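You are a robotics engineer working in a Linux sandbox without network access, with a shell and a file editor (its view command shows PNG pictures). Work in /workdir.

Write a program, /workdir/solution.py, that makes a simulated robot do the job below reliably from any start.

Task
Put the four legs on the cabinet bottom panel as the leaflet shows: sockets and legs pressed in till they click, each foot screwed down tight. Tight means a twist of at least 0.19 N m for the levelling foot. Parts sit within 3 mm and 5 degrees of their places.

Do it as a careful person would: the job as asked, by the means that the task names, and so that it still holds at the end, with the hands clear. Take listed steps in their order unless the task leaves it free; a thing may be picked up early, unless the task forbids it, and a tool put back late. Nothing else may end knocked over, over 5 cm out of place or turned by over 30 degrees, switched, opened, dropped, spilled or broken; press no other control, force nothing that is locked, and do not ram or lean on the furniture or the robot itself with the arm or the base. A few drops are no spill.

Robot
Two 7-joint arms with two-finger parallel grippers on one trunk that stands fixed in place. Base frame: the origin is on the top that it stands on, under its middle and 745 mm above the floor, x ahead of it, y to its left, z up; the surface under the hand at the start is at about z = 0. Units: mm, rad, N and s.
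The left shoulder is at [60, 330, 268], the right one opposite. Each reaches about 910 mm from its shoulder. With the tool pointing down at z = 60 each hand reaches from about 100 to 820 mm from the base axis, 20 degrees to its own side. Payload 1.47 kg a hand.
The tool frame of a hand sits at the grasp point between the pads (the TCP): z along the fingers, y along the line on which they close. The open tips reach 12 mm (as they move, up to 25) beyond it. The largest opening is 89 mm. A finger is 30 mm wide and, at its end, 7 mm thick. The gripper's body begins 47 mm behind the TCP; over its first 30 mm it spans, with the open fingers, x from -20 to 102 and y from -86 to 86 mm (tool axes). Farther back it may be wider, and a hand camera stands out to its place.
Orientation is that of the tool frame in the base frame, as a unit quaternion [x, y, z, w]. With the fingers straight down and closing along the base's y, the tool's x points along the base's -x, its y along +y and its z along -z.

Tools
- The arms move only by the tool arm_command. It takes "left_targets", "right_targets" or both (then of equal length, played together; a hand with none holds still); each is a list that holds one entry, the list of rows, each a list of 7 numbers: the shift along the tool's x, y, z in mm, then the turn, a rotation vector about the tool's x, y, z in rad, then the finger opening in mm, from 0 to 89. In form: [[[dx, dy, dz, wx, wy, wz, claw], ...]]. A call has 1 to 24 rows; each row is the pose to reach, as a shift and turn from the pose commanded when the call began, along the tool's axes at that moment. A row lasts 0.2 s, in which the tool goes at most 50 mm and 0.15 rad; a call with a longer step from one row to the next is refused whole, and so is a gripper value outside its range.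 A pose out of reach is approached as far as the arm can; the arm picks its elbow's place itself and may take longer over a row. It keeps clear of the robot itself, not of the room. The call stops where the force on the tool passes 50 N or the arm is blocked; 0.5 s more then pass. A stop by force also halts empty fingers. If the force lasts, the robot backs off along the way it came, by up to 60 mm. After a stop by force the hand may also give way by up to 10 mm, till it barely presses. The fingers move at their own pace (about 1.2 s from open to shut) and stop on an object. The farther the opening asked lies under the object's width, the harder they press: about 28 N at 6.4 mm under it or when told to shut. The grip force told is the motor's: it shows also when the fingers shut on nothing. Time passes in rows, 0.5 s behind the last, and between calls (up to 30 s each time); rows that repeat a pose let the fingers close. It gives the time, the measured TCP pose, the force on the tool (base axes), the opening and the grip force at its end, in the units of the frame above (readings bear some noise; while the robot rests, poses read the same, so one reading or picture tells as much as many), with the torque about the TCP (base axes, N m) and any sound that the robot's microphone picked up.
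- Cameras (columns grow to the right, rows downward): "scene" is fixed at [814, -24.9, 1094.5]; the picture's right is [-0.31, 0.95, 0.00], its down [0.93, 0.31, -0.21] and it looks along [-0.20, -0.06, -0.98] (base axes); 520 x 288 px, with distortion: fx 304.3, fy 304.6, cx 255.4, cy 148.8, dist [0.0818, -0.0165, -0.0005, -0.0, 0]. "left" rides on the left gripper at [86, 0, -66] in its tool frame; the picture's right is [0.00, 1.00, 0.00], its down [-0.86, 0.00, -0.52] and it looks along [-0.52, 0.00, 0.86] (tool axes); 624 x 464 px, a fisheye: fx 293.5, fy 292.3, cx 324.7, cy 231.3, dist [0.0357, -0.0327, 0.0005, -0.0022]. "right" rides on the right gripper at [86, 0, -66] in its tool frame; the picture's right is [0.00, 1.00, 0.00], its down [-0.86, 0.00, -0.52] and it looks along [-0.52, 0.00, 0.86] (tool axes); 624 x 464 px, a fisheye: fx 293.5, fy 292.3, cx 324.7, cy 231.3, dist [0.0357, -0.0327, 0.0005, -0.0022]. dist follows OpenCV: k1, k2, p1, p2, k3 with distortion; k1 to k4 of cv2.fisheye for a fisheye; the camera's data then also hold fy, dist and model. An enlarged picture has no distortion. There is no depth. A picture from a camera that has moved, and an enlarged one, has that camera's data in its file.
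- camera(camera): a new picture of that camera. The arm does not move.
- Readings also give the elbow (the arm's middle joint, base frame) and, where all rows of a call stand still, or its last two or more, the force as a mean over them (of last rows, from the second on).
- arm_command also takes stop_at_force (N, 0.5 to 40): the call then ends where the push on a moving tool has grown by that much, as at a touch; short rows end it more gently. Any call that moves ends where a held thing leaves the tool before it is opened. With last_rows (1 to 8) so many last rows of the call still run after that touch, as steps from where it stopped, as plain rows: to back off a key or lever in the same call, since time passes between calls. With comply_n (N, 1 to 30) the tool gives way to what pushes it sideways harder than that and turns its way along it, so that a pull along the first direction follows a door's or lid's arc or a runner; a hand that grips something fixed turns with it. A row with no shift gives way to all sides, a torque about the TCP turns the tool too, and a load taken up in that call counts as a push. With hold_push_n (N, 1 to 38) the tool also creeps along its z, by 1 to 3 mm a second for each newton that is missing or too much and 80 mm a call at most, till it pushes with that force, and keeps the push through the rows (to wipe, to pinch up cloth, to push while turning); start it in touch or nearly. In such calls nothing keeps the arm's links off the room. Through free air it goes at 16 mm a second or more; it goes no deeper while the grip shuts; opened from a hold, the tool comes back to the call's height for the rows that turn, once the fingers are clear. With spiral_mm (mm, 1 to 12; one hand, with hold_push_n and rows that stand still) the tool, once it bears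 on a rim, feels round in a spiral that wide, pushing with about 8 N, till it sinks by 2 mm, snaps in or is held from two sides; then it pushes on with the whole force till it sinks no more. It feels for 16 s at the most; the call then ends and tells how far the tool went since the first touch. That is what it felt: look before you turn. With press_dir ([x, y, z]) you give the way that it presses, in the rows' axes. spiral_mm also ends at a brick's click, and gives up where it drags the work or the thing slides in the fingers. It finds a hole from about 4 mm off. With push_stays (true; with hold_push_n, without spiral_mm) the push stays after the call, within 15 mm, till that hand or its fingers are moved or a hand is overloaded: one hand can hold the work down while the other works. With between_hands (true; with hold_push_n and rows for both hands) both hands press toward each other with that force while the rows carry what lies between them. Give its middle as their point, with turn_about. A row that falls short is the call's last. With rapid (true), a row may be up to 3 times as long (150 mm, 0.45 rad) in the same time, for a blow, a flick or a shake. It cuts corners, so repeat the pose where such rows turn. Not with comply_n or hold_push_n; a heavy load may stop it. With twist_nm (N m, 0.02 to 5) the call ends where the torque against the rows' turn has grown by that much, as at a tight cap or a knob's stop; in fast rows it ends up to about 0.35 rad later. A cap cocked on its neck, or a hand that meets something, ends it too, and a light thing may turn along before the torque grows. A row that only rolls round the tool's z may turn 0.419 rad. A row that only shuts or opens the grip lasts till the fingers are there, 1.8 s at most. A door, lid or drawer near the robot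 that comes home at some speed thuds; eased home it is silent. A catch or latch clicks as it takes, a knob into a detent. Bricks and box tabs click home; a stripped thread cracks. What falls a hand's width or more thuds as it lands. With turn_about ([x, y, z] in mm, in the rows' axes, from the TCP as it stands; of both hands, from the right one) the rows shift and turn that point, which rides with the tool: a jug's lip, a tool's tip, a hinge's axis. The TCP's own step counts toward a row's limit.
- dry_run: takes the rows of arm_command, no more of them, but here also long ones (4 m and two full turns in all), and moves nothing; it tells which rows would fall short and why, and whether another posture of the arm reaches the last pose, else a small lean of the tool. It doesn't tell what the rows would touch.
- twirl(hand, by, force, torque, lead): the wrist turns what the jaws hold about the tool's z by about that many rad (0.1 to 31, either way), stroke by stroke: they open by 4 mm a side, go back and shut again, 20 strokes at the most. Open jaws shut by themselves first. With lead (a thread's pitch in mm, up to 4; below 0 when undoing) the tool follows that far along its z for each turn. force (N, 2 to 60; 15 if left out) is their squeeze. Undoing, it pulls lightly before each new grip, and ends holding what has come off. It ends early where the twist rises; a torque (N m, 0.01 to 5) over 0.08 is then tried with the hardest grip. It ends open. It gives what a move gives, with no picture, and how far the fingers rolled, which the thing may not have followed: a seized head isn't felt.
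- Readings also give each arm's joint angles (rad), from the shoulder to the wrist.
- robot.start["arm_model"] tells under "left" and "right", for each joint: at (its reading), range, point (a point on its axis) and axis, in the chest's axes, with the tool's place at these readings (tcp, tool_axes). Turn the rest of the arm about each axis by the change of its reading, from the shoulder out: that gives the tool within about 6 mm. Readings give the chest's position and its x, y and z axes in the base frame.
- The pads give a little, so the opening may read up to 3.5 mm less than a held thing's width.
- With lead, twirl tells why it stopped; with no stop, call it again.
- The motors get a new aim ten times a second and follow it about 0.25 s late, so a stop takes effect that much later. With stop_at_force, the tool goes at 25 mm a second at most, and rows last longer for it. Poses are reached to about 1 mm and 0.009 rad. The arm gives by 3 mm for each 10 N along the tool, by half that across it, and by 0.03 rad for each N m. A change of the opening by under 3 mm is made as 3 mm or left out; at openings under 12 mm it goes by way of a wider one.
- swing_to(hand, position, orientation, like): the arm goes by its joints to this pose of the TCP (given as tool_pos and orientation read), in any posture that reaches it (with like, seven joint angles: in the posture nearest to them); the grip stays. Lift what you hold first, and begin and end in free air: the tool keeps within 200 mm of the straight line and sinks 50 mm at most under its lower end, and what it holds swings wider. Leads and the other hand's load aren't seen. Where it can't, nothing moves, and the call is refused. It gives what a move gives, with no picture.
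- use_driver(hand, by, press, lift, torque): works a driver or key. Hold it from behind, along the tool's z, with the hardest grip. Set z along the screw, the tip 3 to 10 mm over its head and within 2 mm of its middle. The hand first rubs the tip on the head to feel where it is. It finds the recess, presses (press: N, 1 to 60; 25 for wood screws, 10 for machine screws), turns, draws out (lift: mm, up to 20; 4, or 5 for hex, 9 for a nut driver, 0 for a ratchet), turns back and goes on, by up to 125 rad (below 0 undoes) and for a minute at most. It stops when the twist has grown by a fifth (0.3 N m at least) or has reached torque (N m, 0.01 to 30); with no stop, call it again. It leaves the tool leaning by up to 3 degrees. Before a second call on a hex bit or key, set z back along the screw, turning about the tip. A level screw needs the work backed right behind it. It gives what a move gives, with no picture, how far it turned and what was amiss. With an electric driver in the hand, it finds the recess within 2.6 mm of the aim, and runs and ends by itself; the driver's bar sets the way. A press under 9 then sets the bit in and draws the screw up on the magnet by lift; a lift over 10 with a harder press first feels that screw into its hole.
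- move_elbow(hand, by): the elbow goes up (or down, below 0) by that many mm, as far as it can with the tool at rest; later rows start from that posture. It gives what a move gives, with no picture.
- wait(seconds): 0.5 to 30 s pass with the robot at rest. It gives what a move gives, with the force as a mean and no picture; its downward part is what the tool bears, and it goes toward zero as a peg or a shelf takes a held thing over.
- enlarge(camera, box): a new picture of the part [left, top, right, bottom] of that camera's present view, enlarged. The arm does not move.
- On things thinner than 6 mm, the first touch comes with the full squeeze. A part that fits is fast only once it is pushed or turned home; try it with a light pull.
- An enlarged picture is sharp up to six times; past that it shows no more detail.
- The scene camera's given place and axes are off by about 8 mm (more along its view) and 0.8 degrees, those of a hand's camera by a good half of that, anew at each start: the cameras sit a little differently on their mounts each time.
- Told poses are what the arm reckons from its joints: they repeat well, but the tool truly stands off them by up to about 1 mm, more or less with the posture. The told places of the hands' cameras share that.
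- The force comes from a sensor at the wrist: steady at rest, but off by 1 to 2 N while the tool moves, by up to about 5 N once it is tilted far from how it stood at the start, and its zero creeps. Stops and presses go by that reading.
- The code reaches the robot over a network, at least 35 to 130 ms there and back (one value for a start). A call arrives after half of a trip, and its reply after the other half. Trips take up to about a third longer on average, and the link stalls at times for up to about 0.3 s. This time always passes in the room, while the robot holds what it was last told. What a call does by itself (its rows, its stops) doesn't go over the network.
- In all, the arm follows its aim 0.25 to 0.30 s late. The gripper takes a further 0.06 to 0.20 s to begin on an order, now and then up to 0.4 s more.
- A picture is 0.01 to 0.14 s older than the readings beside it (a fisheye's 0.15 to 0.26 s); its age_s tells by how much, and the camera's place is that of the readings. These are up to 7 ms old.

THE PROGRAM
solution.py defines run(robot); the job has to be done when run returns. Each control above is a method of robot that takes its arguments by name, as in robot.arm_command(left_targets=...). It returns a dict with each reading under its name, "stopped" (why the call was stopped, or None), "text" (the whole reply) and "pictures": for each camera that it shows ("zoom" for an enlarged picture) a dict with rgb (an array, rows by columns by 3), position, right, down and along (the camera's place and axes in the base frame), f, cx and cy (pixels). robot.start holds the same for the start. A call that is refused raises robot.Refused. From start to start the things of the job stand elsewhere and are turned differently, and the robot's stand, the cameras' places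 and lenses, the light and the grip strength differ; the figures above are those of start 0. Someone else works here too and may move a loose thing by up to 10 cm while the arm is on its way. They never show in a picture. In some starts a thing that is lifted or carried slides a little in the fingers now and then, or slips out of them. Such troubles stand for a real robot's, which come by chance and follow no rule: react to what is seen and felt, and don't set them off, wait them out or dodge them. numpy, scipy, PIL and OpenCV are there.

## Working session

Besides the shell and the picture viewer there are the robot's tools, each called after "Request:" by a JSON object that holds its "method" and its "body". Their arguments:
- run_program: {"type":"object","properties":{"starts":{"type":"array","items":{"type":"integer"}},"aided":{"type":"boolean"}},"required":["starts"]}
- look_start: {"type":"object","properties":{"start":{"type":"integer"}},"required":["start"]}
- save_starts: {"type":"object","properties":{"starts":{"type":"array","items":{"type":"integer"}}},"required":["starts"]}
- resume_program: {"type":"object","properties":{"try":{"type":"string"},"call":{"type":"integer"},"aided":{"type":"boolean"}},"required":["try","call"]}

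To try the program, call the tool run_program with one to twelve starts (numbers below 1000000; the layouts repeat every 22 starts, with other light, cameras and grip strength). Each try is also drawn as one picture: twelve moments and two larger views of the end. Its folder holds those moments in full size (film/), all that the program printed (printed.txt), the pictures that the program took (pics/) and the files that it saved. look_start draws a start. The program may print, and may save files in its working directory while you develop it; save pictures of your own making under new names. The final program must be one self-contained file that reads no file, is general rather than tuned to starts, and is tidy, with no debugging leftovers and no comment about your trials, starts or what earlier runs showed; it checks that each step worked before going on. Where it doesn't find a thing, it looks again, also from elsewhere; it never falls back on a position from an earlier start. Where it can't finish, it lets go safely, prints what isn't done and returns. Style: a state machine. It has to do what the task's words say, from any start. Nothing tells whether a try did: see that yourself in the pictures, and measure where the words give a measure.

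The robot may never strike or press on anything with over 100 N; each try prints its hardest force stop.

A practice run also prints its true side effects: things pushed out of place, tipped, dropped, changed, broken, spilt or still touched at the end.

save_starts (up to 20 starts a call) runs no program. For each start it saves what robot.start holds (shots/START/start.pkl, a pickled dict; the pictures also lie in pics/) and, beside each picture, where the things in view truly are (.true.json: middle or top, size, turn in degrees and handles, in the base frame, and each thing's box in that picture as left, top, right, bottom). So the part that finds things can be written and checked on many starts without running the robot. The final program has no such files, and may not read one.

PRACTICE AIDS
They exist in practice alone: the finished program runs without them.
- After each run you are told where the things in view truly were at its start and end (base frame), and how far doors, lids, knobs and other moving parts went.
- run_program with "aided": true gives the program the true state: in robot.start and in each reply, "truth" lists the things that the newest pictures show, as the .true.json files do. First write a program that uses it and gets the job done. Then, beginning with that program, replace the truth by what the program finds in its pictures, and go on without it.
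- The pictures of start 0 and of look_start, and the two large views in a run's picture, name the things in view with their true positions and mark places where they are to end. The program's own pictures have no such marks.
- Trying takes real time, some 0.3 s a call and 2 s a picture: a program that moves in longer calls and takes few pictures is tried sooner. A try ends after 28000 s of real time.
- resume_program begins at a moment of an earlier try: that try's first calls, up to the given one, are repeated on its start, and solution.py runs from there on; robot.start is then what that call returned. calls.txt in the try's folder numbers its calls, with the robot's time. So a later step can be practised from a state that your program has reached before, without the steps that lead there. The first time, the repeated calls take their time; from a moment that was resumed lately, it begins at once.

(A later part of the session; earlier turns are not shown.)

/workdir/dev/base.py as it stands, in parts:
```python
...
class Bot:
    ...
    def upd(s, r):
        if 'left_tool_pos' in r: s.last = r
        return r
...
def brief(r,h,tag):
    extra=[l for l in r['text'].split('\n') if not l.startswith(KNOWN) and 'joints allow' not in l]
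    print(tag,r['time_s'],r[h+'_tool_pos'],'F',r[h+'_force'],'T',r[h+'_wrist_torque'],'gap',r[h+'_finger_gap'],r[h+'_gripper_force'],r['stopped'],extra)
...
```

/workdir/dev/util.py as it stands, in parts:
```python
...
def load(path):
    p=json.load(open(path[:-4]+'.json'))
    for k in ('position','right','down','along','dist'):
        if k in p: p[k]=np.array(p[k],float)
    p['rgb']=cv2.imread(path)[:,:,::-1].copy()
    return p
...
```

```bash
cd /workdir; cat dev/util.py; cat dev/ba0.py; cat dev/mont.py; cat runs/013_start2/printed.txt | tail -50; tail -20 runs/013_start2/calls.txt
```

```text
import json,cv2,numpy as np
def load(path):
    p=json.load(open(path[:-4]+'.json'))
    for k in ('position','right','down','along','dist'):
        if k in p: p[k]=np.array(p[k],float)
    p['rgb']=cv2.imread(path)[:,:,::-1].copy()
    return p
def ray(p,uv):
    uv=np.atleast_2d(np.array(uv,float))
    x=(uv[:,0]-p['cx'])/p['f']; y=(uv[:,1]-p['cy'])/p.get('fy',p['f'])
    if p.get('model')=='fisheye':
        td=np.hypot(x,y); th=td.copy(); k=p['dist']
        for _ in range(10): th=td/(1+k[0]*th**2+k[1]*th**4+k[2]*th**6+k[3]*th**8)
        s=np.sin(th)/np.maximum(td,1e-9); d=np.c_[x*s,y*s,np.cos(th)]
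    else: d=np.c_[x,y,np.ones_like(x)]
    return d@np.array([p['right'],p['down'],p['along']])
def onplane(p,uv,z):
    d=ray(p,uv); return p['position']+d*((z-p['position'][2])/d[:,2])[:,None]
import sys,glob,json; sys.path.insert(0,'dev')
from util import *
from scipy.optimize import least_squares
from scipy.spatial.transform import Rotation as Rot
from scipy import ndimage as ndi
def proj(p,P,c=np.zeros(6)):
    A=np.array([p['right'],p['down'],p['along']]); u,_,vt=np.linalg.svd(A); A=u@vt
    q=(P-p['position'])@A.T
    q=(q-c[:3])@Rot.from_rotvec(c[3:6]).as_matrix()
    x,y,z=q[...,0],q[...,1],q[...,2]
    if p.get('model')=='fisheye':
        r=np.hypot(x,y)+1e-9; th=np.arctan2(r,z); k=p['dist']; td=th*(1+k[0]*th**2+k[1]*th**4+k[2]*th**6+k[3]*th**8)
        return np.stack([p['cx']+p['f']*td*x/r,p['cy']+p['fy']*td*y/r],-1)
    return np.stack([p['cx']+p['f']*x/z,p['cy']+p['f']*y/z],-1)
def samp(p,P):
    uv=proj(p,P); return ndi.map_coordinates(p['g'],[uv[...,1],uv[...,0]],order=3,mode='nearest',prefilter=False)
def hole(p,P):
    uv=proj(p,P)
    if not(10<uv[0]<614 and 10<uv[1]<454) or np.linalg.norm(P-p['position'])>400: return None
    s=np.arange(-18,18.1,.5); X,Y=np.meshgrid(s,s); G=samp(p,P+np.stack([X,Y,0*X],-1)).astype(np.float32)
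    t=np.arange(-7,7.1,.5); T=(np.hypot(*np.meshgrid(t,t))>4.7).astype(np.float32)
    m=cv2.matchTemplate(G,T,cv2.TM_CCOEFF_NORMED); _,v,_,l=cv2.minMaxLoc(m)
    if v<.7: return None
    c=P+[l[0]*.5-11,l[1]*.5-11,0]
    a=np.arange(32)*np.pi/16; N=np.c_[np.cos(a),np.sin(a),0*a]; r=np.arange(2.5,7.5,.1)
    for it in range(2):
        pr=samp(p,c+N[:,None]*r[None,:,None]); d=ndi.gaussian_filter1d(pr,3,axis=1,order=1,mode='nearest')
        rr=r[d.argmax(1)]
        f=least_squares(lambda x:N[:,:2]@x[:2]+x[2]-rr,[0,0,4.7],loss='soft_l1',f_scale=.2)
        c=c+[*f.x[:2],0]
    return c,f.x[2],np.std(f.fun)
if __name__=='__main__':
  for run,pc in (('008_start0',(485,-75)),('008_start1',(485,-175)),('008_start5',(485,-75))):
    for h in ('left','right'):
        if run[-1]=='1' and h=='right': continue
        obs=[];rs=[]
        S=np.array([[sx,sy,sp] for sx in(-1,1) for sy in (-1,1) for sp in (-1,1)])
        pics=[]
        for f in sorted(glob.glob(f'runs/{run}/pics/*{h}.png'))[1:15]:
            p=load(f); p['g']=ndi.spline_filter(p['rgb'].mean(2)); 
            for i,s in enumerate(S):
                r=hole(p,np.array([pc[0]+82*s[0],pc[1]+170*s[1]+16*s[2],18.]))
                if r and r[2]<.3: obs.append((p,i,proj(p,r[0]),f[-13:])); rs.append(r[1])
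        def res(x):
            c,s=np.cos(x[8]),np.sin(x[8]); out=[]
            for p,i,uv,_ in obs:
                a,b=S[i][0]*x[10],S[i][1]*x[11]+S[i][2]*x[12]
                out.append(proj(p,np.array([x[6]+c*a-s*b,x[7]+s*a+c*b,x[9]]),x[:6])-uv)
            return np.ravel(out)
        f=least_squares(res,[0]*6+[*pc,0,18,82,170,16],x_scale=[1,1,1,.005,.005,.005,1,1,.005,1,1,1,1])
        print(run,h,len(obs),'r',np.mean(rs).round(2),'cam',f.x[:3].round(2),np.degrees(f.x[3:6]).round(2),'panel',f.x[6:].round(3),'rms',np.std(f.fun).round(3))
        R=f.fun.reshape(-1,2); names=np.array([o[3] for o in obs])
        print('   ',[(R[names==n].mean(0).round(1).tolist()) for n in sorted(set(names))])
import sys,cv2,numpy as np
out=sys.argv[1]; cols=int(sys.argv[2]); w=int(sys.argv[3]); f=sys.argv[4:]
ims=[cv2.imread(i) for i in f]
h=max(int(i.shape[0]*w/i.shape[1]) for i in ims)
t=[]
for n,i in zip(f,ims):
    i=cv2.resize(i,(w,int(i.shape[0]*w/i.shape[1])),interpolation=cv2.INTER_AREA if i.shape[1]>w else cv2.INTER_CUBIC)
    c=np.zeros((h,w,3),np.uint8); c[:i.shape[0]]=i
    cv2.putText(c,n.split('/')[-1],(4,14),0,0.45,(0,255,255),1); t.append(c)
while len(t)%cols: t.append(np.zeros_like(t[0]))
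cv2.imwrite(out,np.vstack([np.hstack(t[i:i+cols]) for i in range(0,len(t),cols)]))
back+shut 230.7 [566.5, 94.6, 160.2] F [-1.0, 0.7, 2.0] T [-0.02, -0.01, -0.02] gap 56.1 27.5 None []
       [0.38, 0.358, 0.063, 1.775, -0.026, 1.011, 0.86] M [-0.11 -0.14]
slow 236.9 [566.2, 93.9, 160.2] F [-0.2, -0.3, -0.2] T [0.02, -0.04, 0.0] gap 56.1 28.0 None []
       [0.283, 0.363, 0.175, 1.775, -0.073, 1.011, 0.093] M [ 0.06 -0.06]
back+shut 240.3 [566.3, 94.8, 159.8] F [-0.7, -0.1, 0.4] T [0.01, -0.09, -0.02] gap 56.1 27.4 None []
       [0.379, 0.358, 0.065, 1.777, -0.024, 1.009, 0.859] M [ 0.02 -0.18]
slow 246.2 [566.3, 93.8, 159.4] F [0.6, -2.8, -0.2] T [0.03, -0.04, 0.01] gap 56.1 27.4 None []
       [0.281, 0.363, 0.176, 1.777, -0.072, 1.009, 0.093] M [0.38 0.03]
   TRUE [('cket', [566.0, 94.0, 27.0], 90.0, 0), (' leg', [566.0, 94.0, 79.0], 0.0, 0), ('foot', [566.0, 95.0, 129.0], 46.0, 0)]
fine 247.7 [566.3, 93.8, 159.4] F [0.2, -1.0, 0.0] T [0.05, 0.03, 0.03] gap 56.1 27.7 None []
       [0.279, 0.365, 0.178, 1.775, -0.073, 1.011, 0.073] M [0.18 0.06]
fine 248.9 [566.3, 93.8, 159.4] F [0.7, -2.8, -0.2] T [0.06, -0.04, 0.02] gap 56.1 27.2 None []
       [0.278, 0.363, 0.18, 1.777, -0.073, 1.009, 0.061] M [0.41 0.05]
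fine 250.2 [566.3, 93.8, 159.4] F [0.1, -1.3, -0.2] T [0.09, 0.0, 0.03] gap 56.1 27.6 None []
       [0.276, 0.363, 0.182, 1.775, -0.075, 1.011, 0.047] M [0.25 0.01]
fine 251.5 [566.2, 93.8, 159.4] F [0.9, -2.5, -0.1] T [0.02, -0.02, 0.02] gap 56.1 27.4 None []
       [0.274, 0.363, 0.185, 1.777, -0.075, 1.009, 0.03] M [0.33 0.09]
fine 252.8 [566.3, 93.8, 159.4] F [0.0, -1.0, 0.2] T [0.05, -0.02, 0.02] gap 56.1 27.1 None []
       [0.272, 0.363, 0.185, 1.777, -0.077, 1.009, 0.023] M [ 0.18 -0.02]
fine 254.0 [566.2, 93.8, 159.4] F [0.4, -2.3, -0.1] T [0.0, -0.09, 0.02] gap 56.1 27.2 None []
       [0.271, 0.363, 0.188, 1.778, -0.077, 1.007, 0.005] M [ 0.29 -0.04]
fine 255.3 [566.2, 93.8, 159.4] F [-0.4, -0.9, -0.1] T [0.04, -0.08, 0.02] gap 56.1 27.8 None []
       [0.269, 0.363, 0.19, 1.777, -0.079, 1.009, -0.01] M [ 0.15 -0.13]
fine 256.6 [566.2, 93.8, 159.4] F [0.8, -2.3, -0.3] T [0.0, -0.01, 0.02] gap 56.1 27.2 None []
       [0.267, 0.363, 0.192, 1.778, -0.079, 1.007, -0.021] M [0.29 0.09]
fine 257.9 [566.2, 93.8, 159.4] F [-0.1, -1.0, 0.3] T [0.04, -0.02, 0.01] gap 56.1 27.0 None []
       [0.265, 0.363, 0.194, 1.778, -0.08, 1.007, -0.037] M [ 0.16 -0.03]
fine 259.2 [566.2, 93.8, 159.4] F [0.6, -2.6, 0.2] T [0.03, -0.04, 0.02] gap 56.1 27.2 None []
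       [0.262, 0.363, 0.197, 1.778, -0.08, 1.007, -0.054] M [0.36 0.03]
fine 260.5 [566.2, 93.7, 159.4] F [-0.3, -1.0, -0.2] T [0.03, -0.06, 0.01] gap 56.1 27.2 None []
       [0.26, 0.363, 0.199, 1.778, -0.082, 1.007, -0.07] M [ 0.16 -0.1 ]
fine 261.8 [566.1, 93.8, 159.4] F [0.7, -2.7, 0.2] T [0.05, -0.03, 0.03] gap 56.1 27.7 None []
       [0.258, 0.363, 0.201, 1.78, -0.082, 1.005, -0.08] M [0.39 0.06]
fine 263.1 [566.2, 93.7, 159.4] F [0.0, -1.0, 0.3] T [0.05, 0.0, 0.01] gap 56.1 27.4 None []
       [0.257, 0.363, 0.202, 1.778, -0.084, 1.007, -0.096] M [0.18 0.  ]
fine 264.3 [566.1, 93.8, 159.3] F [0.9, -2.9, 0.3] T [0.08, 0.0, 0.03] gap 56.1 27.2 None []
       [0.255, 0.363, 0.206, 1.78, -0.084, 1.005, -0.108] M [0.44 0.11]
fine 265.6 [566.1, 93.7, 159.3] F [-0.2, -0.9, -0.2] T [0.04, -0.05, 0.01] gap 56.1 27.6 None []
       [0.253, 0.363, 0.208, 1.78, -0.086, 1.005, -0.124] M [ 0.15 -0.08]
fine 266.9 [566.1, 93.8, 159.3] F [0.3, -2.5, -0.3] T [0.02, -0.1, 0.02] gap 56.1 27.3 None []
       [0.251, 0.363, 0.209, 1.78, -0.086, 1.005, -0.141] M [ 0.33 -0.06]
fine 268.2 [566.1, 93.8, 159.3] F [0.2, -2.9, 0.0] T [0.06, -0.11, 0.03] gap 56.1 26.8 None []
       [0.25, 0.363, 0.213, 1.782, -0.087, 1.004, -0.157] M [ 0.42 -0.08]
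fine 269.5 [566.1, 93.7, 159.3] F [-0.4, -1.4, 0.1] T [0.09, -0.08, 0.01] gap 56.1 27.3 None []
       [0.248, 0.363, 0.213, 1.78, -0.087, 1.005, -0.168] M [ 0.26 -0.13]
fine 270.8 [566.0, 93.8, 159.3] F [0.4, -2.6, -0.2] T [0.03, -0.09, 0.02] gap 56.1 27.3 None []
       [0.244, 0.363, 0.216, 1.782, -0.087, 1.004, -0.183] M [ 0.36 -0.04]
fine 272.1 [566.1, 94.3, 159.4] F [0.2, -0.8, 0.1] T [-0.14, -0.04, -0.01] gap 56.1 26.9 None ['heard: pop']
       [0.243, 0.361, 0.218, 1.784, -0.087, 1.002, -0.202] M [-0.04 -0.02]
   TRUE [('cket', [566.0, 94.0, 27.0], 90.0, 0), (' leg', [566.0, 95.0, 79.0], 0.0, 0), ('foot', [566.0, 95.0, 129.0], 28.0, 0)]
108 248.9 s arm_command
109 250.2 s arm_command
110 251.5 s arm_command
111 252.8 s arm_command
112 254.0 s arm_command
113 255.3 s arm_command
114 256.6 s arm_command
115 257.9 s arm_command
116 259.2 s arm_command
117 260.5 s arm_command
118 261.8 s arm_command
119 263.1 s arm_command
120 264.3 s arm_command
121 265.6 s arm_command
122 266.9 s arm_command
123 268.2 s arm_command
124 269.5 s arm_command
125 270.8 s arm_command
126 272.1 s arm_command
127 272.2 s camera
```

```bash
cd /workdir; for r in 010 011 012; do echo == $r; cut -c1-420 runs/${r}_start2/printed.txt | grep -v '^       \[' | tail -22; done; python3 -c "
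import pickle
s=pickle.load(open('shots/2/start.pkl','rb'))
import pprint
pprint.pprint(s['arm_model']['left'])"
```

```text
== 010
open 67.7 [565.0, 94.5, 101.8] F [-0.2, -0.1, 0.3] T [0.02, -0.04, -0.01] gap 75.5 0.1 None []
   resync [ -1.5   0.8 -11.5]
down 75.1 [485.5, 228.5, 48.7] F [0.4, -0.1, -0.1] T [0.01, 0.05, -0.01] gap 75.5 0.1 None []
grip 77.1 [485.3, 228.4, 49.0] F [0.1, 0.1, 0.2] T [-0.02, 0.03, -0.01] gap 55.8 27.8 None []
lift 78.4 [485.0, 229.0, 88.9] F [-0.6, 0.1, -0.4] T [-0.03, -0.1, -0.01] gap 55.8 27.8 None []
   TRUE [([566.0, 95.0, 158.0], 90.0, 0, [137.0, 179.0])]
touch 87.2 [566.1, 94.3, 159.5] F [-0.3, 0.0, 0.4] T [0.05, -0.04, -0.01] gap 55.8 27.3 stopped in row 12 (left hand): the force on the tool changed by as much as was asked; the commanded pose now lies on the row's line, as far along as the tool got ["stopped in row 12 (left hand): the force on the tool changed by as much as was asked; the commanded pose now lies on the row's line, as far along as the tool got"]
   TRUE [([566.0, 94.0, 138.0], 90.0, 0, [117.0, 159.0])]
twirl 94.2 [565.8, 94.4, 157.2] F [-1.0, -0.2, -0.1] T [-0.06, 0.14, -0.01] gap 55.8 27.5 it has come off its thread and is still held ['heard: pop', 'fingers rolled: 3.665', 'strokes: 2', 'stopped: it has come off its thread and is still held']
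[0.257, 0.966, -0.002, 0.0] [-0.127, 0.435, 0.653, 1.775, -0.298, 1.033, -3.028] 9.05889630317688
   TRUE [([566.0, 94.0, 136.0], -120.0, 0, [115.0, 157.0])]
   TRUE [([566.0, 94.0, 136.0], -120.0, 0, [115.0, 157.0])]
== 011
turn 140.0 [566.4, 94.2, 153.6] F [-0.2, 0.4, 0.0] T [-0.06, -0.05, -0.01] gap 55.8 27.3 None []
   TRUE [('cket', [566.0, 94.0, 27.0], 90.0, 0), (' leg', [566.0, 95.0, 79.0], 44.0, 0), ('foot', [566.0, 95.0, 134.0], -55.0, 0)]
turn 141.8 [566.2, 94.0, 153.3] F [-0.1, -0.5, -0.3] T [0.05, 0.02, -0.01] gap 55.8 27.5 None []
turn 143.5 [566.0, 94.1, 153.1] F [-2.9, 0.4, 0.8] T [0.05, 0.0, 0.03] gap 55.8 27.5 None []
   TRUE [('cket', [566.0, 94.0, 27.0], 90.0, 0), (' leg', [566.0, 95.0, 79.0], 44.0, 0), ('foot', [566.0, 95.0, 133.0], -118.0, 0)]
turn 145.5 [566.4, 94.2, 153.0] F [-1.8, -0.1, 0.8] T [-0.06, 0.1, 0.01] gap 55.8 28.0 None ['heard: pop']
turn 147.1 [566.4, 94.5, 152.9] F [-1.9, -0.5, 2.7] T [0.04, 0.13, 0.02] gap 55.8 27.5 None []
   TRUE [('cket', [566.0, 94.0, 27.0], 90.0, 0), (' leg', [567.0, 95.0, 79.0], 11.0, 0), ('foot', [567.0, 95.0, 133.0], 179.0, 0)]
open 148.6 [566.4, 94.9, 152.6] F [-0.1, -0.1, -0.4] T [0.01, -0.01, -0.01] gap 66.0 0.1 None []
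   TRUE [('cket', [566.0, 94.0, 27.0], 90.0, 0), (' leg', [567.0, 95.0, 79.0], 11.0, 0), ('foot', [567.0, 95.0, 133.0], 179.0, 0)]
shut 154.7 [566.9, 94.4, 152.4] F [-0.3, 0.1, 0.3] T [-0.03, -0.03, -0.01] gap 55.8 26.9 None []
turn 156.4 [566.4, 94.4, 152.4] F [-0.1, 0.0, 0.0] T [-0.02, -0.03, -0.02] gap 55.8 27.5 None []
   TRUE [('cket', [566.0, 94.0, 27.0], 90.0, 0), (' leg', [566.0, 95.0, 79.0], -21.0, 0), ('foot', [566.0, 95.0, 133.0], 148.0, 0)]
turn 158.2 [566.2, 94.1, 152.3] F [-0.6, -0.3, 2.6] T [0.04, -0.04, -0.02] gap 55.8 27.6 None []
turn 159.9 [566.1, 94.1, 152.2] F [-0.3, -0.4, 2.5] T [0.04, 0.03, 0.0] gap 55.8 27.7 None []
   TRUE [('cket', [566.0, 94.0, 27.0], 90.0, 0), (' leg', [567.0, 95.0, 79.0], -76.0, 0), ('foot', [567.0, 95.0, 133.0], 84.0, 0)]
turn 161.7 [566.0, 94.1, 152.1] F [-1.3, 0.0, 3.1] T [0.02, 0.15, 0.01] gap 55.8 27.8 None []
turn 163.4 [566.0, 94.2, 152.0] F [-1.2, 0.4, 3.5] T [-0.02, 0.01, 0.01] gap 55.8 28.2 None []
   TRUE [('cket', [566.0, 94.0, 27.0], 90.0, 0), (' leg', [567.0, 95.0, 79.0], -111.0, 0), ('foot', [567.0, 95.0, 133.0], 21.0, 0)]
open 164.9 [566.8, 94.8, 150.6] F [-0.3, 0.3, 0.2] T [-0.04, -0.04, -0.01] gap 66.0 0.1 None []
   TRUE [('cket', [566.0, 94.0, 27.0], 90.0, 0), (' leg', [566.0, 95.0, 79.0], -111.0, 0), ('foot', [566.0, 95.0, 133.0], 21.0, 0)]
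shut 170.9 [566.3, 94.3, 150.7] F [0.0, -0.5, 0.3] T [0.14, -0.02, -0.02] gap 55.8 27.1 None []
== 012
open 105.1 [565.2, 95.5, 134.5] F [-0.3, 0.2, 0.1] T [-0.03, -0.04, -0.01] gap 44.9 0.1 None ['heard: snap']
   TRUE [('cket', [566.0, 94.0, 27.0], 90.0, 0), (' leg', [566.0, 95.0, 79.0], 90.0, 0)]
shut 107.6 [565.4, 94.7, 134.7] F [-1.1, 2.3, 0.5] T [0.07, -0.05, -0.01] gap 34.7 28.1 None []
twist 108.7 [565.3, 94.8, 134.7] F [-1.2, 2.4, 0.4] T [0.19, -0.01, 0.35] gap 34.7 28.5 None []
twist 109.8 [565.3, 94.7, 134.7] F [-1.5, 2.7, 0.4] T [-0.01, -0.04, 0.37] gap 34.7 28.1 None []
twist 110.9 [565.0, 94.8, 134.7] F [-1.5, 2.9, 0.9] T [0.16, 0.01, 0.34] gap 34.7 28.2 None []
twist 111.9 [565.0, 94.8, 134.6] F [-1.8, 3.0, 0.9] T [0.04, -0.02, 0.36] gap 34.7 28.1 None []
twist 113.0 [564.9, 94.8, 134.6] F [-1.5, 2.8, 0.9] T [0.04, -0.02, 0.35] gap 34.7 27.8 None []
twist 114.1 [564.7, 94.8, 134.6] F [-1.7, 3.4, 1.2] T [0.0, 0.0, 0.34] gap 34.7 27.6 None []
twist 115.3 [564.8, 93.4, 134.9] F [0.2, 1.2, -0.1] T [0.12, -0.04, 0.0] gap 34.7 27.4 None ['heard: pop']
   TRUE [('cket', [566.0, 94.0, 27.0], 90.0, 0), (' leg', [566.0, 94.0, 79.0], 90.0, 0)]
open 116.7 [564.9, 93.6, 134.7] F [-0.4, -0.1, 0.1] T [0.02, -0.06, -0.01] gap 44.9 0.0 None ['heard: snap']
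   TRUE [('cket', [566.0, 94.0, 27.0], 90.0, 0), (' leg', [566.0, 94.0, 79.0], 90.0, 0)]
shut 119.2 [565.3, 93.7, 134.7] F [2.2, -1.0, 0.6] T [0.0, -0.04, -0.02] gap 34.7 27.8 None []
pull 120.3 [565.3, 93.7, 134.7] F [1.2, -0.6, -1.9] T [-0.03, -0.07, -0.01] gap 34.7 28.2 None []
pull 121.3 [564.9, 93.8, 134.7] F [0.7, -1.0, -6.8] T [0.02, -0.11, 0.02] gap 34.7 27.3 None []
pull 122.4 [564.6, 93.9, 135.4] F [-0.3, -0.7, -9.3] T [0.07, -0.07, 0.06] gap 34.7 27.7 None []
pull 124.3 [565.6, 93.8, 142.1] F [-0.1, -0.7, 4.0] T [-0.08, -0.12, -0.01] gap 34.7 27.8 None ['heard: pop']
   TRUE [('cket', [566.0, 95.0, 27.0], 90.0, 0), (' leg', [566.0, 95.0, 80.0], 90.0, 1)]
spiral 141.5 [565.7, 93.5, 141.9] F [-0.2, 1.7, 7.0] T [0.14, -0.05, -0.01] gap 34.7 27.6 None ['the left tool went since the first touch: [0.0, -0.2, -0.2]']
open 144.0 [566.6, 92.8, 143.1] F [0.0, -0.5, -0.6] T [0.08, -0.01, -0.01] gap 44.9 0.0 None []
   TRUE [('cket', [566.0, 95.0, 27.0], 90.0, 0), (' leg', [566.0, 95.0, 80.0], 89.0, 0)]
{'at': [0.69935, -0.19722, -0.22794, 2.09213, -0.04643, 1.2425, -2.65098],
 'axis': [[0.0, 0.0, -1.0],
          [0.6438, 0.7652, 0.0],
          [0.15, -0.1262, -0.9806],
          [0.4576, 0.888, -0.0443],
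          [-0.8347, 0.4462, 0.3229],
          [0.4714, 0.8819, -0.0003],
          [0.0006, 0.0001, 1.0]],
 'point': [[60.0, 330.0, 0.0],
           [60.0, 330.0, 0.0],
           [16.1, 367.0, 287.4],
           [62.1, 343.8, 297.4],
           [371.7, 182.3, 260.1],
           [371.7, 182.3, 260.1],
           [438.7, 146.5, 163.0]],
 'range': [[-3.05433, 3.05433],
           [-2.02458, 2.05949],
           [-3.05433, 3.05433],
           [-0.05236, 3.15905],
           [-3.05433, 3.05433],
           [-1.65806, 3.10669],
           [-3.05433, 3.05433]],
 'slides': [False, False, False, False, False, False, False],
 'tcp': [438.6, 146.5, 13.2],
 'tool_axes': [[-1.0, 0.0001, 0.0006],
               [0.0001, 1.0, -0.0001],
               [-0.0006, -0.0001, -1.0]]}
```

```bash
cd /workdir; cat > dev/kin.py <<'EOF'
import numpy as np, pickle
from scipy.spatial.transform import Rotation as Rot
def fk(m,q):
    R=np.eye(3); t=np.zeros(3); ax=[]; pt=[]
    for a,p,q0,qi in zip(m['axis'],m['point'],m['at'],q):
        a=np.array(a)/np.linalg.norm(a); p=np.array(p)
        ax.append(R@a); pt.append(R@p+t)
        Ri=Rot.from_rotvec(a*(qi-q0)).as_matrix()
        t=t+R@(p-Ri@p); R=R@Ri
    tcp=R@np.array(m['tcp'])+t
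    J=np.array([np.r_[np.cross(a,tcp-p)/1000,a] for a,p in zip(ax,pt)]).T
    return tcp+[0,0,267.9],R@np.array(m['tool_axes']).T,J,np.array(pt)+[0,0,267.9]
def ik(m,q,p,R,n=200):
    q=np.array(q,float)
    for i in range(n):
        t,Rm,J,_=fk(m,q)
        e=np.r_[(p-t)/1000,Rot.from_matrix(R@Rm.T).as_rotvec()]
        if np.linalg.norm(e)<1e-6: break
        e*=min(1,.03/np.linalg.norm(e))
        q+=np.linalg.pinv(J)@e
    return q
if __name__=='__main__':
    np.set_printoptions(precision=3,suppress=True,linewidth=200)
    m=pickle.load(open('shots/2/start.pkl','rb'))['arm_model']['left']
    q0=np.array([0.38, 0.358, 0.063, 1.775, -0.026, 1.011, 0.86])
    p,R,J,pt=fk(m,q0); print(p,R)
    for T in ([566,95,150],[405,95,150],[566,-5,150],[405,-5,150],[405,195,150],[566,195,150]):
      print(T)
      for sg in (1,-1):
        q=ik(m,q0,np.array(T,float),R); last=None
        for i in range(60):
            t,_,J,pt=fk(m,q); n=np.linalg.svd(J)[2][-1]
            n*=np.sign(n[2])*sg if last is None else np.sign(n@last); last=n
            if i%6==0: print('  ',q,'n7 %.3f'%n[6],'elbow',pt[3].round(),'roll',np.linalg.pinv(J)@[0,0,0,0,0,-1])
            q=ik(m,q+.06*n,np.array(T,float),R)
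        print()
      if T[0]==405: break
EOF
python3 dev/kin.py
```

```text
[566.363  94.369 160.286] [[ 0.918  0.396 -0.002]
 [ 0.396 -0.918  0.001]
 [-0.001 -0.001 -1.   ]]
[566, 95, 150]
   [ 0.38   0.368  0.062  1.791 -0.027  0.985  0.86 ] n7 0.203 elbow [202. 270. 522.] roll [-0.124  0.003  0.141 -0.    -0.063  0.001 -0.957]
   [ 0.16   0.384  0.313  1.789 -0.138  0.991  0.935] n7 0.215 elbow [212. 289. 521.] roll [-0.129  0.016  0.148 -0.002 -0.071  0.007 -0.952]
   [-0.052  0.424  0.56   1.785 -0.261  1.009  1.016] n7 0.241 elbow [222. 311. 517.] roll [-0.136  0.036  0.163 -0.004 -0.09   0.017 -0.94 ]
   [-0.244  0.495  0.798  1.776 -0.405  1.043  1.11 ] n7 0.278 elbow [236. 335. 508.] roll [-0.136  0.069  0.177 -0.009 -0.122  0.036 -0.922]
   [-0.402  0.606  1.018  1.763 -0.573  1.105  1.215] n7 0.303 elbow [252. 363. 493.] roll [-0.113  0.11   0.175 -0.014 -0.153  0.067 -0.907]
   [-0.512  0.756  1.213  1.744 -0.76   1.202  1.323] n7 0.292 elbow [271. 392. 469.] roll [-0.067  0.135  0.148 -0.017 -0.155  0.094 -0.914]
   [-0.572  0.935  1.386  1.724 -0.95   1.333  1.42 ] n7 0.244 elbow [291. 418. 434.] roll [-0.025  0.128  0.111 -0.014 -0.128  0.1   -0.94 ]
   [-0.592  1.13   1.545  1.705 -1.135  1.492  1.497] n7 0.179 elbow [310. 435. 392.] roll [-0.     0.098  0.077 -0.008 -0.091  0.084 -0.968]
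   [-0.578  1.33   1.7    1.691 -1.313  1.668  1.549] n7 0.109 elbow [325. 441. 344.] roll [ 0.009  0.059  0.046 -0.003 -0.053  0.055 -0.988]
   [-0.535  1.524  1.858  1.684 -1.488  1.851  1.575] n7 0.036 elbow [337. 436. 296.] roll [ 0.006  0.018  0.016 -0.    -0.018  0.019 -0.998]

   [ 0.38   0.368  0.062  1.791 -0.027  0.985  0.86 ] n7 -0.203 elbow [202. 270. 522.] roll [-0.124  0.003  0.141 -0.    -0.063  0.001 -0.957]
   [ 0.601  0.373 -0.189  1.791  0.082  0.987  0.787] n7 -0.207 elbow [193. 251. 522.] roll [-0.126 -0.009  0.144  0.001 -0.066 -0.004 -0.956]
   [ 0.818  0.401 -0.438  1.788  0.198  0.998  0.709] n7 -0.226 elbow [184. 230. 519.] roll [-0.132 -0.025  0.155  0.003 -0.079 -0.011 -0.947]
   [ 1.022  0.455 -0.682  1.781  0.33   1.023  0.622] n7 -0.259 elbow [175. 206. 513.] roll [-0.138 -0.051  0.171  0.006 -0.105 -0.025 -0.931]
   [ 1.199  0.546 -0.912  1.77   0.486  1.071  0.522] n7 -0.294 elbow [164. 178. 502.] roll [-0.128 -0.09   0.179  0.011 -0.139 -0.051 -0.913]
   [ 1.333  0.677 -1.12   1.754  0.666  1.149  0.414] n7 -0.303 elbow [153. 145. 482.] roll [-0.091 -0.126  0.164  0.016 -0.158 -0.082 -0.908]
   [ 1.418  0.843 -1.303  1.734  0.856  1.264  0.309] n7 -0.271 elbow [145. 112. 452.] roll [-0.045 -0.135  0.129  0.016 -0.144 -0.1   -0.926]
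   [ 1.457  1.032 -1.468  1.714  1.044  1.411  0.222] n7 -0.212 elbow [141.  83. 414.] roll [-0.011 -0.115  0.093  0.011 -0.11  -0.094 -0.954]
   [ 1.458  1.23  -1.624  1.697  1.225  1.579  0.158] n7 -0.144 elbow [143.  62. 368.] roll [ 0.006 -0.079  0.061  0.005 -0.072 -0.071 -0.979]
   [ 1.43   1.428 -1.779  1.687  1.401  1.76   0.119] n7 -0.072 elbow [151.  52. 320.] roll [ 0.009 -0.038  0.031  0.001 -0.036 -0.037 -0.994]

[405, 95, 150]
   [ 0.463 -0.068  0.134  2.355  0.012  0.855  0.995] n7 -0.049 elbow [ 86. 309. 564.] roll [ 0.035  0.001 -0.034 -0.    -0.005  0.    -0.996]
   [ 0.208 -0.072  0.387  2.355  0.036  0.855  0.977] n7 -0.056 elbow [ 83. 305. 564.] roll [ 0.04   0.001 -0.039 -0.    -0.006  0.    -0.995]
   [-0.046 -0.083  0.638  2.355  0.066  0.856  0.954] n7 -0.074 elbow [ 79. 300. 563.] roll [ 0.052  0.003 -0.051 -0.    -0.009 -0.    -0.992]
   [-0.299 -0.106  0.887  2.354  0.109  0.859  0.921] n7 -0.116 elbow [ 74. 292. 563.] roll [ 0.081  0.011 -0.079  0.    -0.02  -0.001 -0.984]
   [-0.545 -0.156  1.126  2.352  0.185  0.867  0.862] n7 -0.227 elbow [ 65. 278. 561.] roll [ 0.148  0.047 -0.14   0.002 -0.069 -0.009 -0.946]
   [-0.749 -0.268  1.313  2.344  0.335  0.897  0.747] n7 -0.407 elbow [ 47. 249. 554.] roll [ 0.184  0.172 -0.155  0.014 -0.218 -0.056 -0.833]
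   [-0.871 -0.446  1.4    2.327  0.542  0.971  0.59 ] n7 -0.444 elbow [ 23. 206. 536.] roll [ 0.111  0.242 -0.056  0.026 -0.262 -0.121 -0.802]
   [-0.946 -0.655  1.42   2.304  0.746  1.091  0.438] n7 -0.392 elbow [  1. 160. 505.] roll [ 0.07   0.236  0.003  0.026 -0.212 -0.153 -0.846]
   [-1.006 -0.879  1.402  2.28   0.928  1.25   0.31 ] n7 -0.317 elbow [-14. 116. 462.] roll [ 0.051  0.201  0.028  0.02  -0.149 -0.154 -0.899]
   [-1.065 -1.112  1.359  2.258  1.085  1.436  0.21 ] n7 -0.243 elbow [-20.  80. 408.] roll [ 0.042  0.157  0.036  0.013 -0.1   -0.133 -0.94 ]

   [ 0.463 -0.068  0.134  2.355  0.012  0.855  0.995] n7 0.049 elbow [ 86. 309. 564.] roll [ 0.035  0.001 -0.034 -0.    -0.005  0.    -0.996]
   [ 0.717 -0.067 -0.119  2.355 -0.01   0.855  1.013] n7 0.049 elbow [ 88. 314. 564.] roll [ 0.035 -0.    -0.034 -0.    -0.005  0.    -0.996]
   [ 0.972 -0.072 -0.371  2.355 -0.034  0.855  1.031] n7 0.055 elbow [ 91. 318. 564.] roll [ 0.039 -0.001 -0.038 -0.    -0.006  0.001 -0.995]
   [ 1.226 -0.083 -0.623  2.355 -0.063  0.856  1.054] n7 0.072 elbow [ 95. 323. 563.] roll [ 0.051 -0.003 -0.05  -0.    -0.009  0.001 -0.993]
   [ 1.48  -0.104 -0.873  2.354 -0.105  0.859  1.086] n7 0.113 elbow [100. 331. 563.] roll [ 0.079 -0.009 -0.077 -0.001 -0.018  0.002 -0.986]
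   [ 1.726 -0.152 -1.112  2.352 -0.179  0.866  1.143] n7 0.218 elbow [110. 344. 561.] roll [ 0.143 -0.042 -0.137 -0.002 -0.063  0.009 -0.951]
   [ 1.935 -0.26  -1.304  2.345 -0.324  0.894  1.254] n7 0.400 elbow [129. 370. 555.] roll [ 0.187 -0.163 -0.16  -0.013 -0.209  0.052 -0.84 ]
   [ 2.061 -0.436 -1.397  2.329 -0.53   0.965  1.411] n7 0.445 elbow [160. 407. 537.] roll [ 0.116 -0.24  -0.062 -0.026 -0.263  0.118 -0.801]
   [ 2.137 -0.643 -1.42   2.306 -0.735  1.082  1.563] n7 0.396 elbow [195. 445. 507.] roll [ 0.072 -0.237 -0.    -0.027 -0.215  0.153 -0.843]
   [ 2.197 -0.866 -1.404  2.282 -0.918  1.239  1.693] n7 0.322 elbow [230. 476. 464.] roll [ 0.053 -0.204  0.027 -0.021 -0.152  0.155 -0.896]
```

```bash
cd /workdir; cat dev/base.py > solution.py; cat >> solution.py <<'EOF'
def run(robot):
    b=Bot(robot); h='left'; b.claw[h]=0
    T=(565.7,94.3)
    def tr():
        r=robot.camera(camera='right')
        print('   TRUE',[(t['name'][-4:],t['centre'],t['yaw'],t['tilt']) for t in r['truth'] if np.hypot(t['centre'][0]-T[0],t['centre'][1]-T[1])<40])
    def rows(l,tag,d=(0,0,0),**kw):
        r=b.upd(robot.arm_command(left_targets=[[[*map(float,d),0,0,float(a),float(c)] for a,c in l]],**kw)); brief(r,h,tag)
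        print('      ',r['left_joint angles'],r['left_elbow'])
        return r
    rows([(0,70)]*2,'open')
    rows([(0,70)]*2,'down',d=(0,0,6))
    for i in range(3):
        e=b.last['left_elbow'][2]
        if abs(e-272)<4: break
        r=b.upd(robot.move_elbow(hand=h,by=float(272-e))); brief(r,h,'elbow'); print('      ',r['left_joint angles'],r['left_elbow'])
    rows([(-.4*i,70) for i in range(1,4)]+[(-1.2,70)],'back')
    for s in range(20):
        rows([(0,0)]*3,'shut')
        r=rows([(.2*i,0) for i in range(1,13)]+[(2.4,0)]*2,'turn',twist_nm=0.12)
        if s%3==0: tr()
        if r['stopped']: break
        rows([(0,64)]+[(-.4*i,64) for i in range(1,7)],'back')
    tr()
    for i in range(40):
        r=rows([(.03,0)]*3,'fine')
        if r['left_wrist_torque'][2]>0.9 or r.get('heard')=='crack': break
    tr()
EOF
```

```text
(no output)
```

Request:
{"method": "resume_program", "body": {"try": "010_start2", "call": 50, "aided": true}}

```text
start 2: the program ran to its end; ended at 306 s after 114 calls; force stops 0; side effects: lg foot is still touched; picture: runs/014_start2/film.png
truly, at the start (base frame, mm): leg socket middle [580.0, -471.0, 31.0], turned 90.0 degrees; cabinet leg middle [390.0, -471.0, 59.0], turned 90.0 degrees; levelling foot middle [485.0, -471.0, 27.0], turned 90.0 degrees; leg socket middle [580.0, -379.0, 31.0], turned 90.0 degrees; cabinet leg middle [390.0, -379.0, 59.0], turned 90.0 degrees; levelling foot middle [485.0, -379.0, 27.0], turned 90.0 degrees; leg socket middle [580.0, 229.0, 31.0], turned 90.0 degrees; cabinet leg middle [390.0, 229.0, 59.0], turned 90.0 degrees; levelling foot middle [485.0, 229.0, 27.0], turned 90.0 degrees; leg socket middle [580.0, 321.0, 31.0], turned 90.0 degrees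; cabinet leg middle [390.0, 321.0, 59.0], turned 90.0 degrees; levelling foot middle [485.0, 321.0, 27.0], turned 90.0 degrees; cabinet bottom panel middle [485.0, -75.0, 9.0], turned 90.0 degrees; leg holder middle [485.0, 275.0, 11.0], turned 90.0 degrees; cabinet base leaflet middle [201.0, -48.0, 133.0], turned 85.0 degrees; leg holder middle [485.0, -425.0, 11.0], turned 90.0 degrees
truly, at the end (base frame, mm): leg socket middle [580.0, -471.0, 31.0], turned 90.0 degrees; cabinet leg middle [390.0, -471.0, 59.0], turned 90.0 degrees; levelling foot middle [485.0, -471.0, 27.0], turned 90.0 degrees; leg socket middle [580.0, -379.0, 31.0], turned 90.0 degrees; cabinet leg middle [390.0, -379.0, 59.0], turned 90.0 degrees; levelling foot middle [485.0, -379.0, 27.0], turned 90.0 degrees; leg socket middle [566.0, 94.0, 27.0], turned 90.0 degrees; cabinet leg middle [566.0, 95.0, 80.0], turned -61.0 degrees; levelling foot middle [566.0, 95.0, 138.0], turned 152.0 degrees; leg socket middle [580.0, 321.0, 31.0], turned 90.0 degrees; cabinet leg middle [390.0, 321.0, 59.0], turned 90.0 degrees; levelling foot middle [485.0, 321.0, 27.0], turned 90.0 degrees; cabinet bottom panel middle [486.0, -75.0, 9.0], turned 90.0 degrees; leg holder middle [485.0, 275.0, 11.0], turned 90.0 degrees; cabinet base leaflet middle [201.0, -48.0, 133.0], turned 85.0 degrees; leg holder middle [485.0, -425.0, 11.0], turned 90.0 degrees
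3, 1.958, 1.684, -1.59, 1.958, 1.569] [341.0, 427.0, 271.0]
fine 290.7 [566.4, 94.4, 154.0] F [-0.1, -0.7, 2.2] T [0.07, -0.03, -0.01] gap 55.1 27.6 None []
       [-0.497, 1.627, 1.957, 1.684, -1.588, 1.957, 1.538] [341.0, 427.0, 271.0]
fine 292.0 [566.4, 94.0, 154.0] F [-0.4, -1.0, 2.2] T [-0.07, -0.04, -0.02] gap 55.1 27.2 None []
       [-0.494, 1.621, 1.955, 1.681, -1.587, 1.957, 1.504] [342.1, 427.1, 273.0]
fine 293.2 [566.4, 94.3, 154.0] F [-0.7, -0.4, 2.1] T [0.03, -0.07, -0.01] gap 55.1 27.3 None []
       [-0.497, 1.621, 1.953, 1.681, -1.583, 1.955, 1.478] [340.9, 426.7, 273.0]
fine 294.5 [566.4, 94.4, 154.0] F [-0.4, -0.2, 0.7] T [0.02, -0.04, -0.02] gap 55.1 27.6 None []
       [-0.492, 1.637, 1.967, 1.681, -1.599, 1.969, 1.443] [342.1, 426.1, 268.9]
fine 295.8 [566.4, 94.4, 154.0] F [-0.3, -0.6, 2.7] T [0.04, -0.1, -0.01] gap 55.1 27.9 None []
       [-0.494, 1.637, 1.965, 1.682, -1.597, 1.967, 1.417] [342.1, 426.1, 268.9]
fine 297.1 [566.3, 94.3, 154.0] F [-0.4, -0.6, 0.3] T [0.05, -0.07, -0.01] gap 55.1 27.2 None []
       [-0.494, 1.635, 1.965, 1.682, -1.595, 1.965, 1.391] [342.3, 427.0, 269.0]
fine 298.4 [566.3, 94.6, 154.0] F [0.0, -1.4, 2.3] T [-0.13, -0.05, -0.01] gap 55.1 27.2 None []
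       [-0.496, 1.632, 1.962, 1.682, -1.593, 1.962, 1.356] [340.9, 427.1, 270.0]
fine 299.6 [566.3, 94.6, 154.0] F [-0.8, -0.7, 0.6] T [0.01, -0.08, -0.01] gap 55.1 27.8 None []
       [-0.496, 1.63, 1.962, 1.682, -1.59, 1.96, 1.33] [340.9, 427.1, 270.0]
fine 300.9 [566.4, 94.1, 154.0] F [-0.1, -0.4, 2.2] T [0.04, -0.04, -0.01] gap 55.1 27.7 None []
       [-0.494, 1.627, 1.958, 1.679, -1.588, 1.96, 1.299] [342.0, 426.1, 272.0]
fine 302.2 [566.4, 94.0, 154.0] F [-0.3, -0.5, 2.7] T [0.04, -0.11, -0.01] gap 55.1 27.3 None []
       [-0.496, 1.625, 1.957, 1.681, -1.587, 1.957, 1.269] [341.1, 426.9, 271.9]
fine 303.5 [566.3, 94.2, 154.0] F [-1.0, 0.0, 2.4] T [0.01, -0.09, -0.01] gap 55.1 27.7 None []
       [-0.497, 1.623, 1.955, 1.681, -1.585, 1.955, 1.239] [341.1, 426.9, 271.9]
fine 304.8 [566.3, 94.2, 154.0] F [-0.3, -0.7, 3.0] T [0.07, -0.07, -0.01] gap 55.1 27.6 None []
       [-0.499, 1.623, 1.953, 1.682, -1.583, 1.953, 1.21] [341.1, 428.1, 273.1]
fine 306.1 [566.0, 94.4, 154.0] F [-0.2, -1.1, 2.6] T [-0.11, -0.07, -0.02] gap 55.1 27.6 None []
       [-0.492, 1.637, 1.967, 1.684, -1.599, 1.969, 1.173] [341.9, 426.1, 269.0]
   TRUE [('cket', [566.0, 94.0, 27.0], 90.0, 0), (' leg', [566.0, 95.0, 80.0], -61.0, 0), ('foot', [566.0, 95.0, 138.0], 152.0, 0)]
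```

```bash
cd /workdir; cut -c1-260 runs/014_start2/printed.txt | head -70; tail -70 runs/014_start2/calls.txt | head -30
```

```text
open 88.5 [566.2, 94.3, 159.5] F [-0.5, 0.0, 0.0] T [0.0, -0.07, -0.01] gap 70.4 0.2 None []
       [0.349, 0.358, 0.099, 1.778, -0.047, 1.007, 0.476] [200.9, 273.4, 524.0]
down 89.5 [566.4, 94.4, 153.6] F [-0.4, 0.2, 0.2] T [-0.03, -0.06, -0.01] gap 70.4 0.2 None []
       [0.351, 0.365, 0.099, 1.785, -0.047, 0.993, 0.476] [202.1, 272.1, 523.1]
elbow 92.0 [567.8, 96.3, 152.3] F [0.2, 0.1, -0.7] T [0.03, 0.02, 0.0] gap 70.0 0.0 None ['left hand out of reach, approached as far as the arm can: row 1']
       [-0.555, 1.454, 1.805, 1.682, -1.426, 1.787, 1.169] [333.1, 439.0, 314.0]
elbow 93.1 [566.7, 94.5, 153.2] F [-0.5, 0.2, 0.6] T [-0.03, -0.07, -0.01] gap 70.4 0.0 None []
       [-0.49, 1.634, 1.963, 1.679, -1.597, 1.967, 1.178] [341.9, 426.1, 270.1]
back 94.5 [566.8, 94.9, 153.4] F [-0.3, 0.0, 0.2] T [-0.01, -0.04, -0.01] gap 70.4 0.1 None []
       [-0.485, 1.648, 1.977, 1.677, -1.611, 1.983, 2.377] [341.9, 424.0, 266.1]
shut 96.4 [566.7, 94.8, 153.5] F [-0.4, 0.2, 0.2] T [-0.03, -0.04, 0.0] gap 55.8 28.1 None ['heard: pop']
       [-0.483, 1.648, 1.977, 1.677, -1.609, 1.983, 2.375] [341.9, 424.0, 266.1]
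turn 99.9 [566.2, 94.2, 153.5] F [-0.4, -0.4, 0.2] T [0.0, -0.05, -0.02] gap 55.8 27.6 None []
       [-0.492, 1.628, 1.958, 1.676, -1.587, 1.962, -0.028] [341.9, 425.9, 271.2]
   TRUE [('cket', [566.0, 94.0, 27.0], 90.0, 0), (' leg', [566.0, 95.0, 79.0], -45.0, 0), ('foot', [566.0, 95.0, 137.0], -48.0, 0)]
back 102.5 [566.5, 94.2, 153.3] F [0.0, 0.1, 0.2] T [-0.01, 0.0, 0.0] gap 63.9 0.1 None ['heard: snap']
       [-0.487, 1.646, 1.974, 1.681, -1.609, 1.977, 2.375] [342.2, 425.0, 267.1]
shut 104.4 [566.7, 94.1, 154.3] F [-1.2, -0.2, 0.7] T [-0.03, 0.1, 0.0] gap 55.8 27.8 None ['heard: pop']
       [-0.483, 1.642, 1.976, 1.674, -1.604, 1.981, 2.372] [343.0, 424.2, 267.0]
turn 107.9 [565.9, 94.3, 154.2] F [-0.4, 0.0, -0.3] T [-0.03, -0.06, -0.02] gap 55.8 27.2 None []
       [-0.49, 1.628, 1.96, 1.676, -1.588, 1.965, -0.026] [342.0, 426.1, 270.9]
back 110.2 [566.3, 94.4, 153.8] F [0.0, -0.4, -0.3] T [0.05, 0.0, -0.02] gap 63.9 0.0 None ['heard: snap']
       [-0.485, 1.648, 1.977, 1.681, -1.611, 1.981, 2.377] [342.0, 424.0, 266.0]
shut 112.1 [566.1, 94.6, 154.1] F [-0.1, -0.2, 0.1] T [0.03, 0.01, -0.04] gap 55.1 27.2 None []
       [-0.487, 1.648, 1.977, 1.681, -1.609, 1.983, 2.372] [342.0, 424.9, 266.0]
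turn 117.6 [566.2, 94.5, 155.7] F [-1.6, -0.6, 0.2] T [-0.3, 0.01, 0.0] gap 55.1 27.4 None ['heard: pop']
       [-0.496, 1.618, 1.955, 1.677, -1.578, 1.955, -0.021] [340.9, 426.6, 274.0]
back 121.1 [566.1, 94.3, 153.4] F [-0.3, -0.3, 0.3] T [0.03, -0.03, -0.01] gap 63.6 0.1 None []
       [-0.487, 1.646, 1.974, 1.682, -1.609, 1.981, 2.377] [341.9, 424.9, 267.1]
shut 122.8 [566.0, 94.3, 153.6] F [-0.3, -0.4, 0.4] T [0.04, -0.04, -0.01] gap 54.7 27.5 None []
       [-0.487, 1.646, 1.976, 1.682, -1.609, 1.981, 2.377] [341.9, 424.9, 267.1]
turn 126.3 [566.2, 94.4, 153.6] F [-0.7, -0.7, 0.2] T [0.05, -0.04, -0.01] gap 54.7 27.7 None []
       [-0.492, 1.63, 1.962, 1.679, -1.59, 1.965, -0.023] [342.0, 425.8, 270.0]
   TRUE [('cket', [566.0, 94.0, 27.0], 90.0, 0), (' leg', [566.0, 95.0, 80.0], 48.0, 0), ('foot', [566.0, 95.0, 138.0], -100.0, 0)]
back 128.9 [566.5, 94.4, 153.5] F [-0.3, 0.0, -0.5] T [0.0, -0.05, -0.01] gap 63.6 0.0 None []
       [-0.487, 1.646, 1.974, 1.681, -1.609, 1.979, 2.377] [342.0, 424.9, 266.9]
shut 130.8 [566.5, 94.5, 153.5] F [-0.3, 0.0, -0.2] T [0.0, -0.04, -0.01] gap 54.4 27.8 None []
       [-0.487, 1.644, 1.974, 1.681, -1.607, 1.979, 2.375] [342.0, 424.9, 266.9]
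turn 134.5 [565.9, 94.4, 153.5] F [-0.5, -0.6, 0.1] T [-0.01, 0.03, -0.01] gap 54.4 27.3 None []
       [-0.494, 1.632, 1.962, 1.679, -1.588, 1.963, -0.028] [342.0, 427.0, 270.2]
back 137.0 [566.2, 94.4, 153.5] F [-0.4, 0.2, 0.0] T [-0.03, -0.06, -0.01] gap 64.3 0.0 None []
       [-0.487, 1.644, 1.974, 1.681, -1.607, 1.979, 2.379] [342.2, 424.9, 266.9]
shut 138.7 [566.2, 94.4, 153.6] F [-0.4, 0.3, 0.2] T [-0.04, -0.05, -0.01] gap 55.1 26.9 None []
       [-0.485, 1.642, 1.972, 1.679, -1.606, 1.979, 2.377] [341.9, 423.9, 267.0]
turn 142.1 [566.3, 94.5, 153.6] F [-0.6, -0.6, -0.1] T [0.0, 0.05, -0.01] gap 55.1 27.2 None []
       [-0.494, 1.63, 1.96, 1.676, -1.587, 1.963, -0.026] [341.9, 426.0, 271.0]
back 144.6 [566.2, 94.5, 153.9] F [0.1, 0.1, 0.0] T [-0.01, 0.01, -0.01] gap 63.6 0.0 None []
       [-0.487, 1.644, 1.974, 1.682, -1.607, 1.979, 2.377] [342.1, 425.1, 267.0]
shut 146.3 [566.5, 94.9, 154.1] F [0.0, 0.1, 2.4] T [0.01, 0.03, -0.01] gap 55.1 27.3 None []
       [-0.487, 1.642, 1.974, 1.681, -1.606, 1.979, 2.375] [342.1, 425.1, 267.0]
turn 149.8 [565.6, 94.2, 154.0] F [-0.2, -1.3, 2.9] T [-0.14, -0.02, -0.01] gap 55.1 27.2 None []
       [-0.494, 1.63, 1.96, 1.681, -1.588, 1.962, -0.031] [341.9, 426.9, 270.9]
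   TRUE [('cket', [566.0, 94.0, 27.0], 90.0, 0), (' leg', [566.0, 95.0, 80.0], -5.0, 0), ('foot', [566.0, 95.0, 138.0], -153.0, 0)]
back 152.4 [566.4, 94.5, 153.6] F [-0.4, -0.1, 0.2] T [0.01, -0.06, -0.01] gap 63.9 0.1 None []
       [-0.487, 1.644, 1.974, 1.682, -1.607, 1.977, 2.381] [341.9, 425.0, 267.1]
shut 154.1 [566.5, 94.5, 153.8] F [-0.4, -0.1, 2.5] T [0.02, -0.04, -0.01] gap 55.8 27.7 None []
       [-0.489, 1.644, 1.974, 1.682, -1.607, 1.977, 2.379] [341.9, 425.0, 267.1]
turn 158.0 [566.1, 94.7, 153.8] F [-1.0, -1.3, 3.3] T [-0.09, 0.06, -0.01] gap 55.8 27.6 None []
       [-0.492, 1.63, 1.962, 1.676, -1.585, 1.965, -0.031] [341.9, 425.9, 269.9]
back 160.4 [566.2, 94.3, 153.3] F [-0.2, 0.0, -0.3] T [-0.02, -0.04, -0.01] gap 63.9 0.1 None []
       [-0.489, 1.641, 1.97, 1.681, -1.604, 1.976, 2.379] [342.0, 425.1, 268.0]
shut 162.1 [566.1, 94.4, 153.5] F [-0.3, -0.1, -0.1] T [0.01, -0.04, -0.01] gap 55.8 27.7 None []
       [-0.489, 1.641, 1.969, 1.681, -1.602, 1.974, 2.377] [342.0, 425.1, 268.0]
turn 165.6 [566.2, 94.8, 153.5] F [-0.6, 0.1, 0.2] T [0.02, -0.05, -0.02] gap 55.8 27.4 None []
       [-0.492, 1.63, 1.96, 1.677, -1.588, 1.965, -0.023] [341.9, 426.0, 270.9]
back 168.1 [566.5, 94.6, 153.3] F [-0.4, -0.3, -0.1] T [0.04, -0.06, -0.01] gap 63.9 0.0 None []
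       [-0.489, 1.641, 1.969, 1.681, -1.602, 1.974, 2.379] [342.2, 424.9, 268.0]
shut 170.0 [566.5, 94.6, 153.5] F [-0.2, -0.3, 0.4] T [0.05, -0.03, -0.01] gap 55.8 27.5 None []
       [-0.49, 1.639, 1.969, 1.681, -1.602, 1.972, 2.377] [342.2, 424.9, 268.0]
turn 173.4 [566.2, 94.7, 153.6] F [-0.7, -0.5, 0.3] T [-0.1, 0.05, -0.02] gap 55.8 27.2 None []
95 191.1 s arm_command
96 193.0 s arm_command
97 196.6 s arm_command
98 196.7 s camera
99 199.2 s arm_command
100 201.1 s arm_command
101 204.6 s arm_command
102 206.8 s arm_command
103 208.5 s arm_command
104 212.0 s arm_command
105 214.6 s arm_command
106 216.2 s arm_command
107 219.9 s arm_command
108 220.0 s camera
109 222.6 s arm_command
110 224.4 s arm_command
111 227.9 s arm_command
112 230.7 s arm_command
113 232.6 s arm_command
114 236.1 s arm_command
115 238.6 s arm_command
116 240.2 s arm_command
117 243.7 s arm_command
118 243.8 s camera
119 246.1 s arm_command
120 248.4 s arm_command
121 251.8 s arm_command
122 254.1 s arm_command
123 254.2 s camera
124 256.1 s arm_command
```

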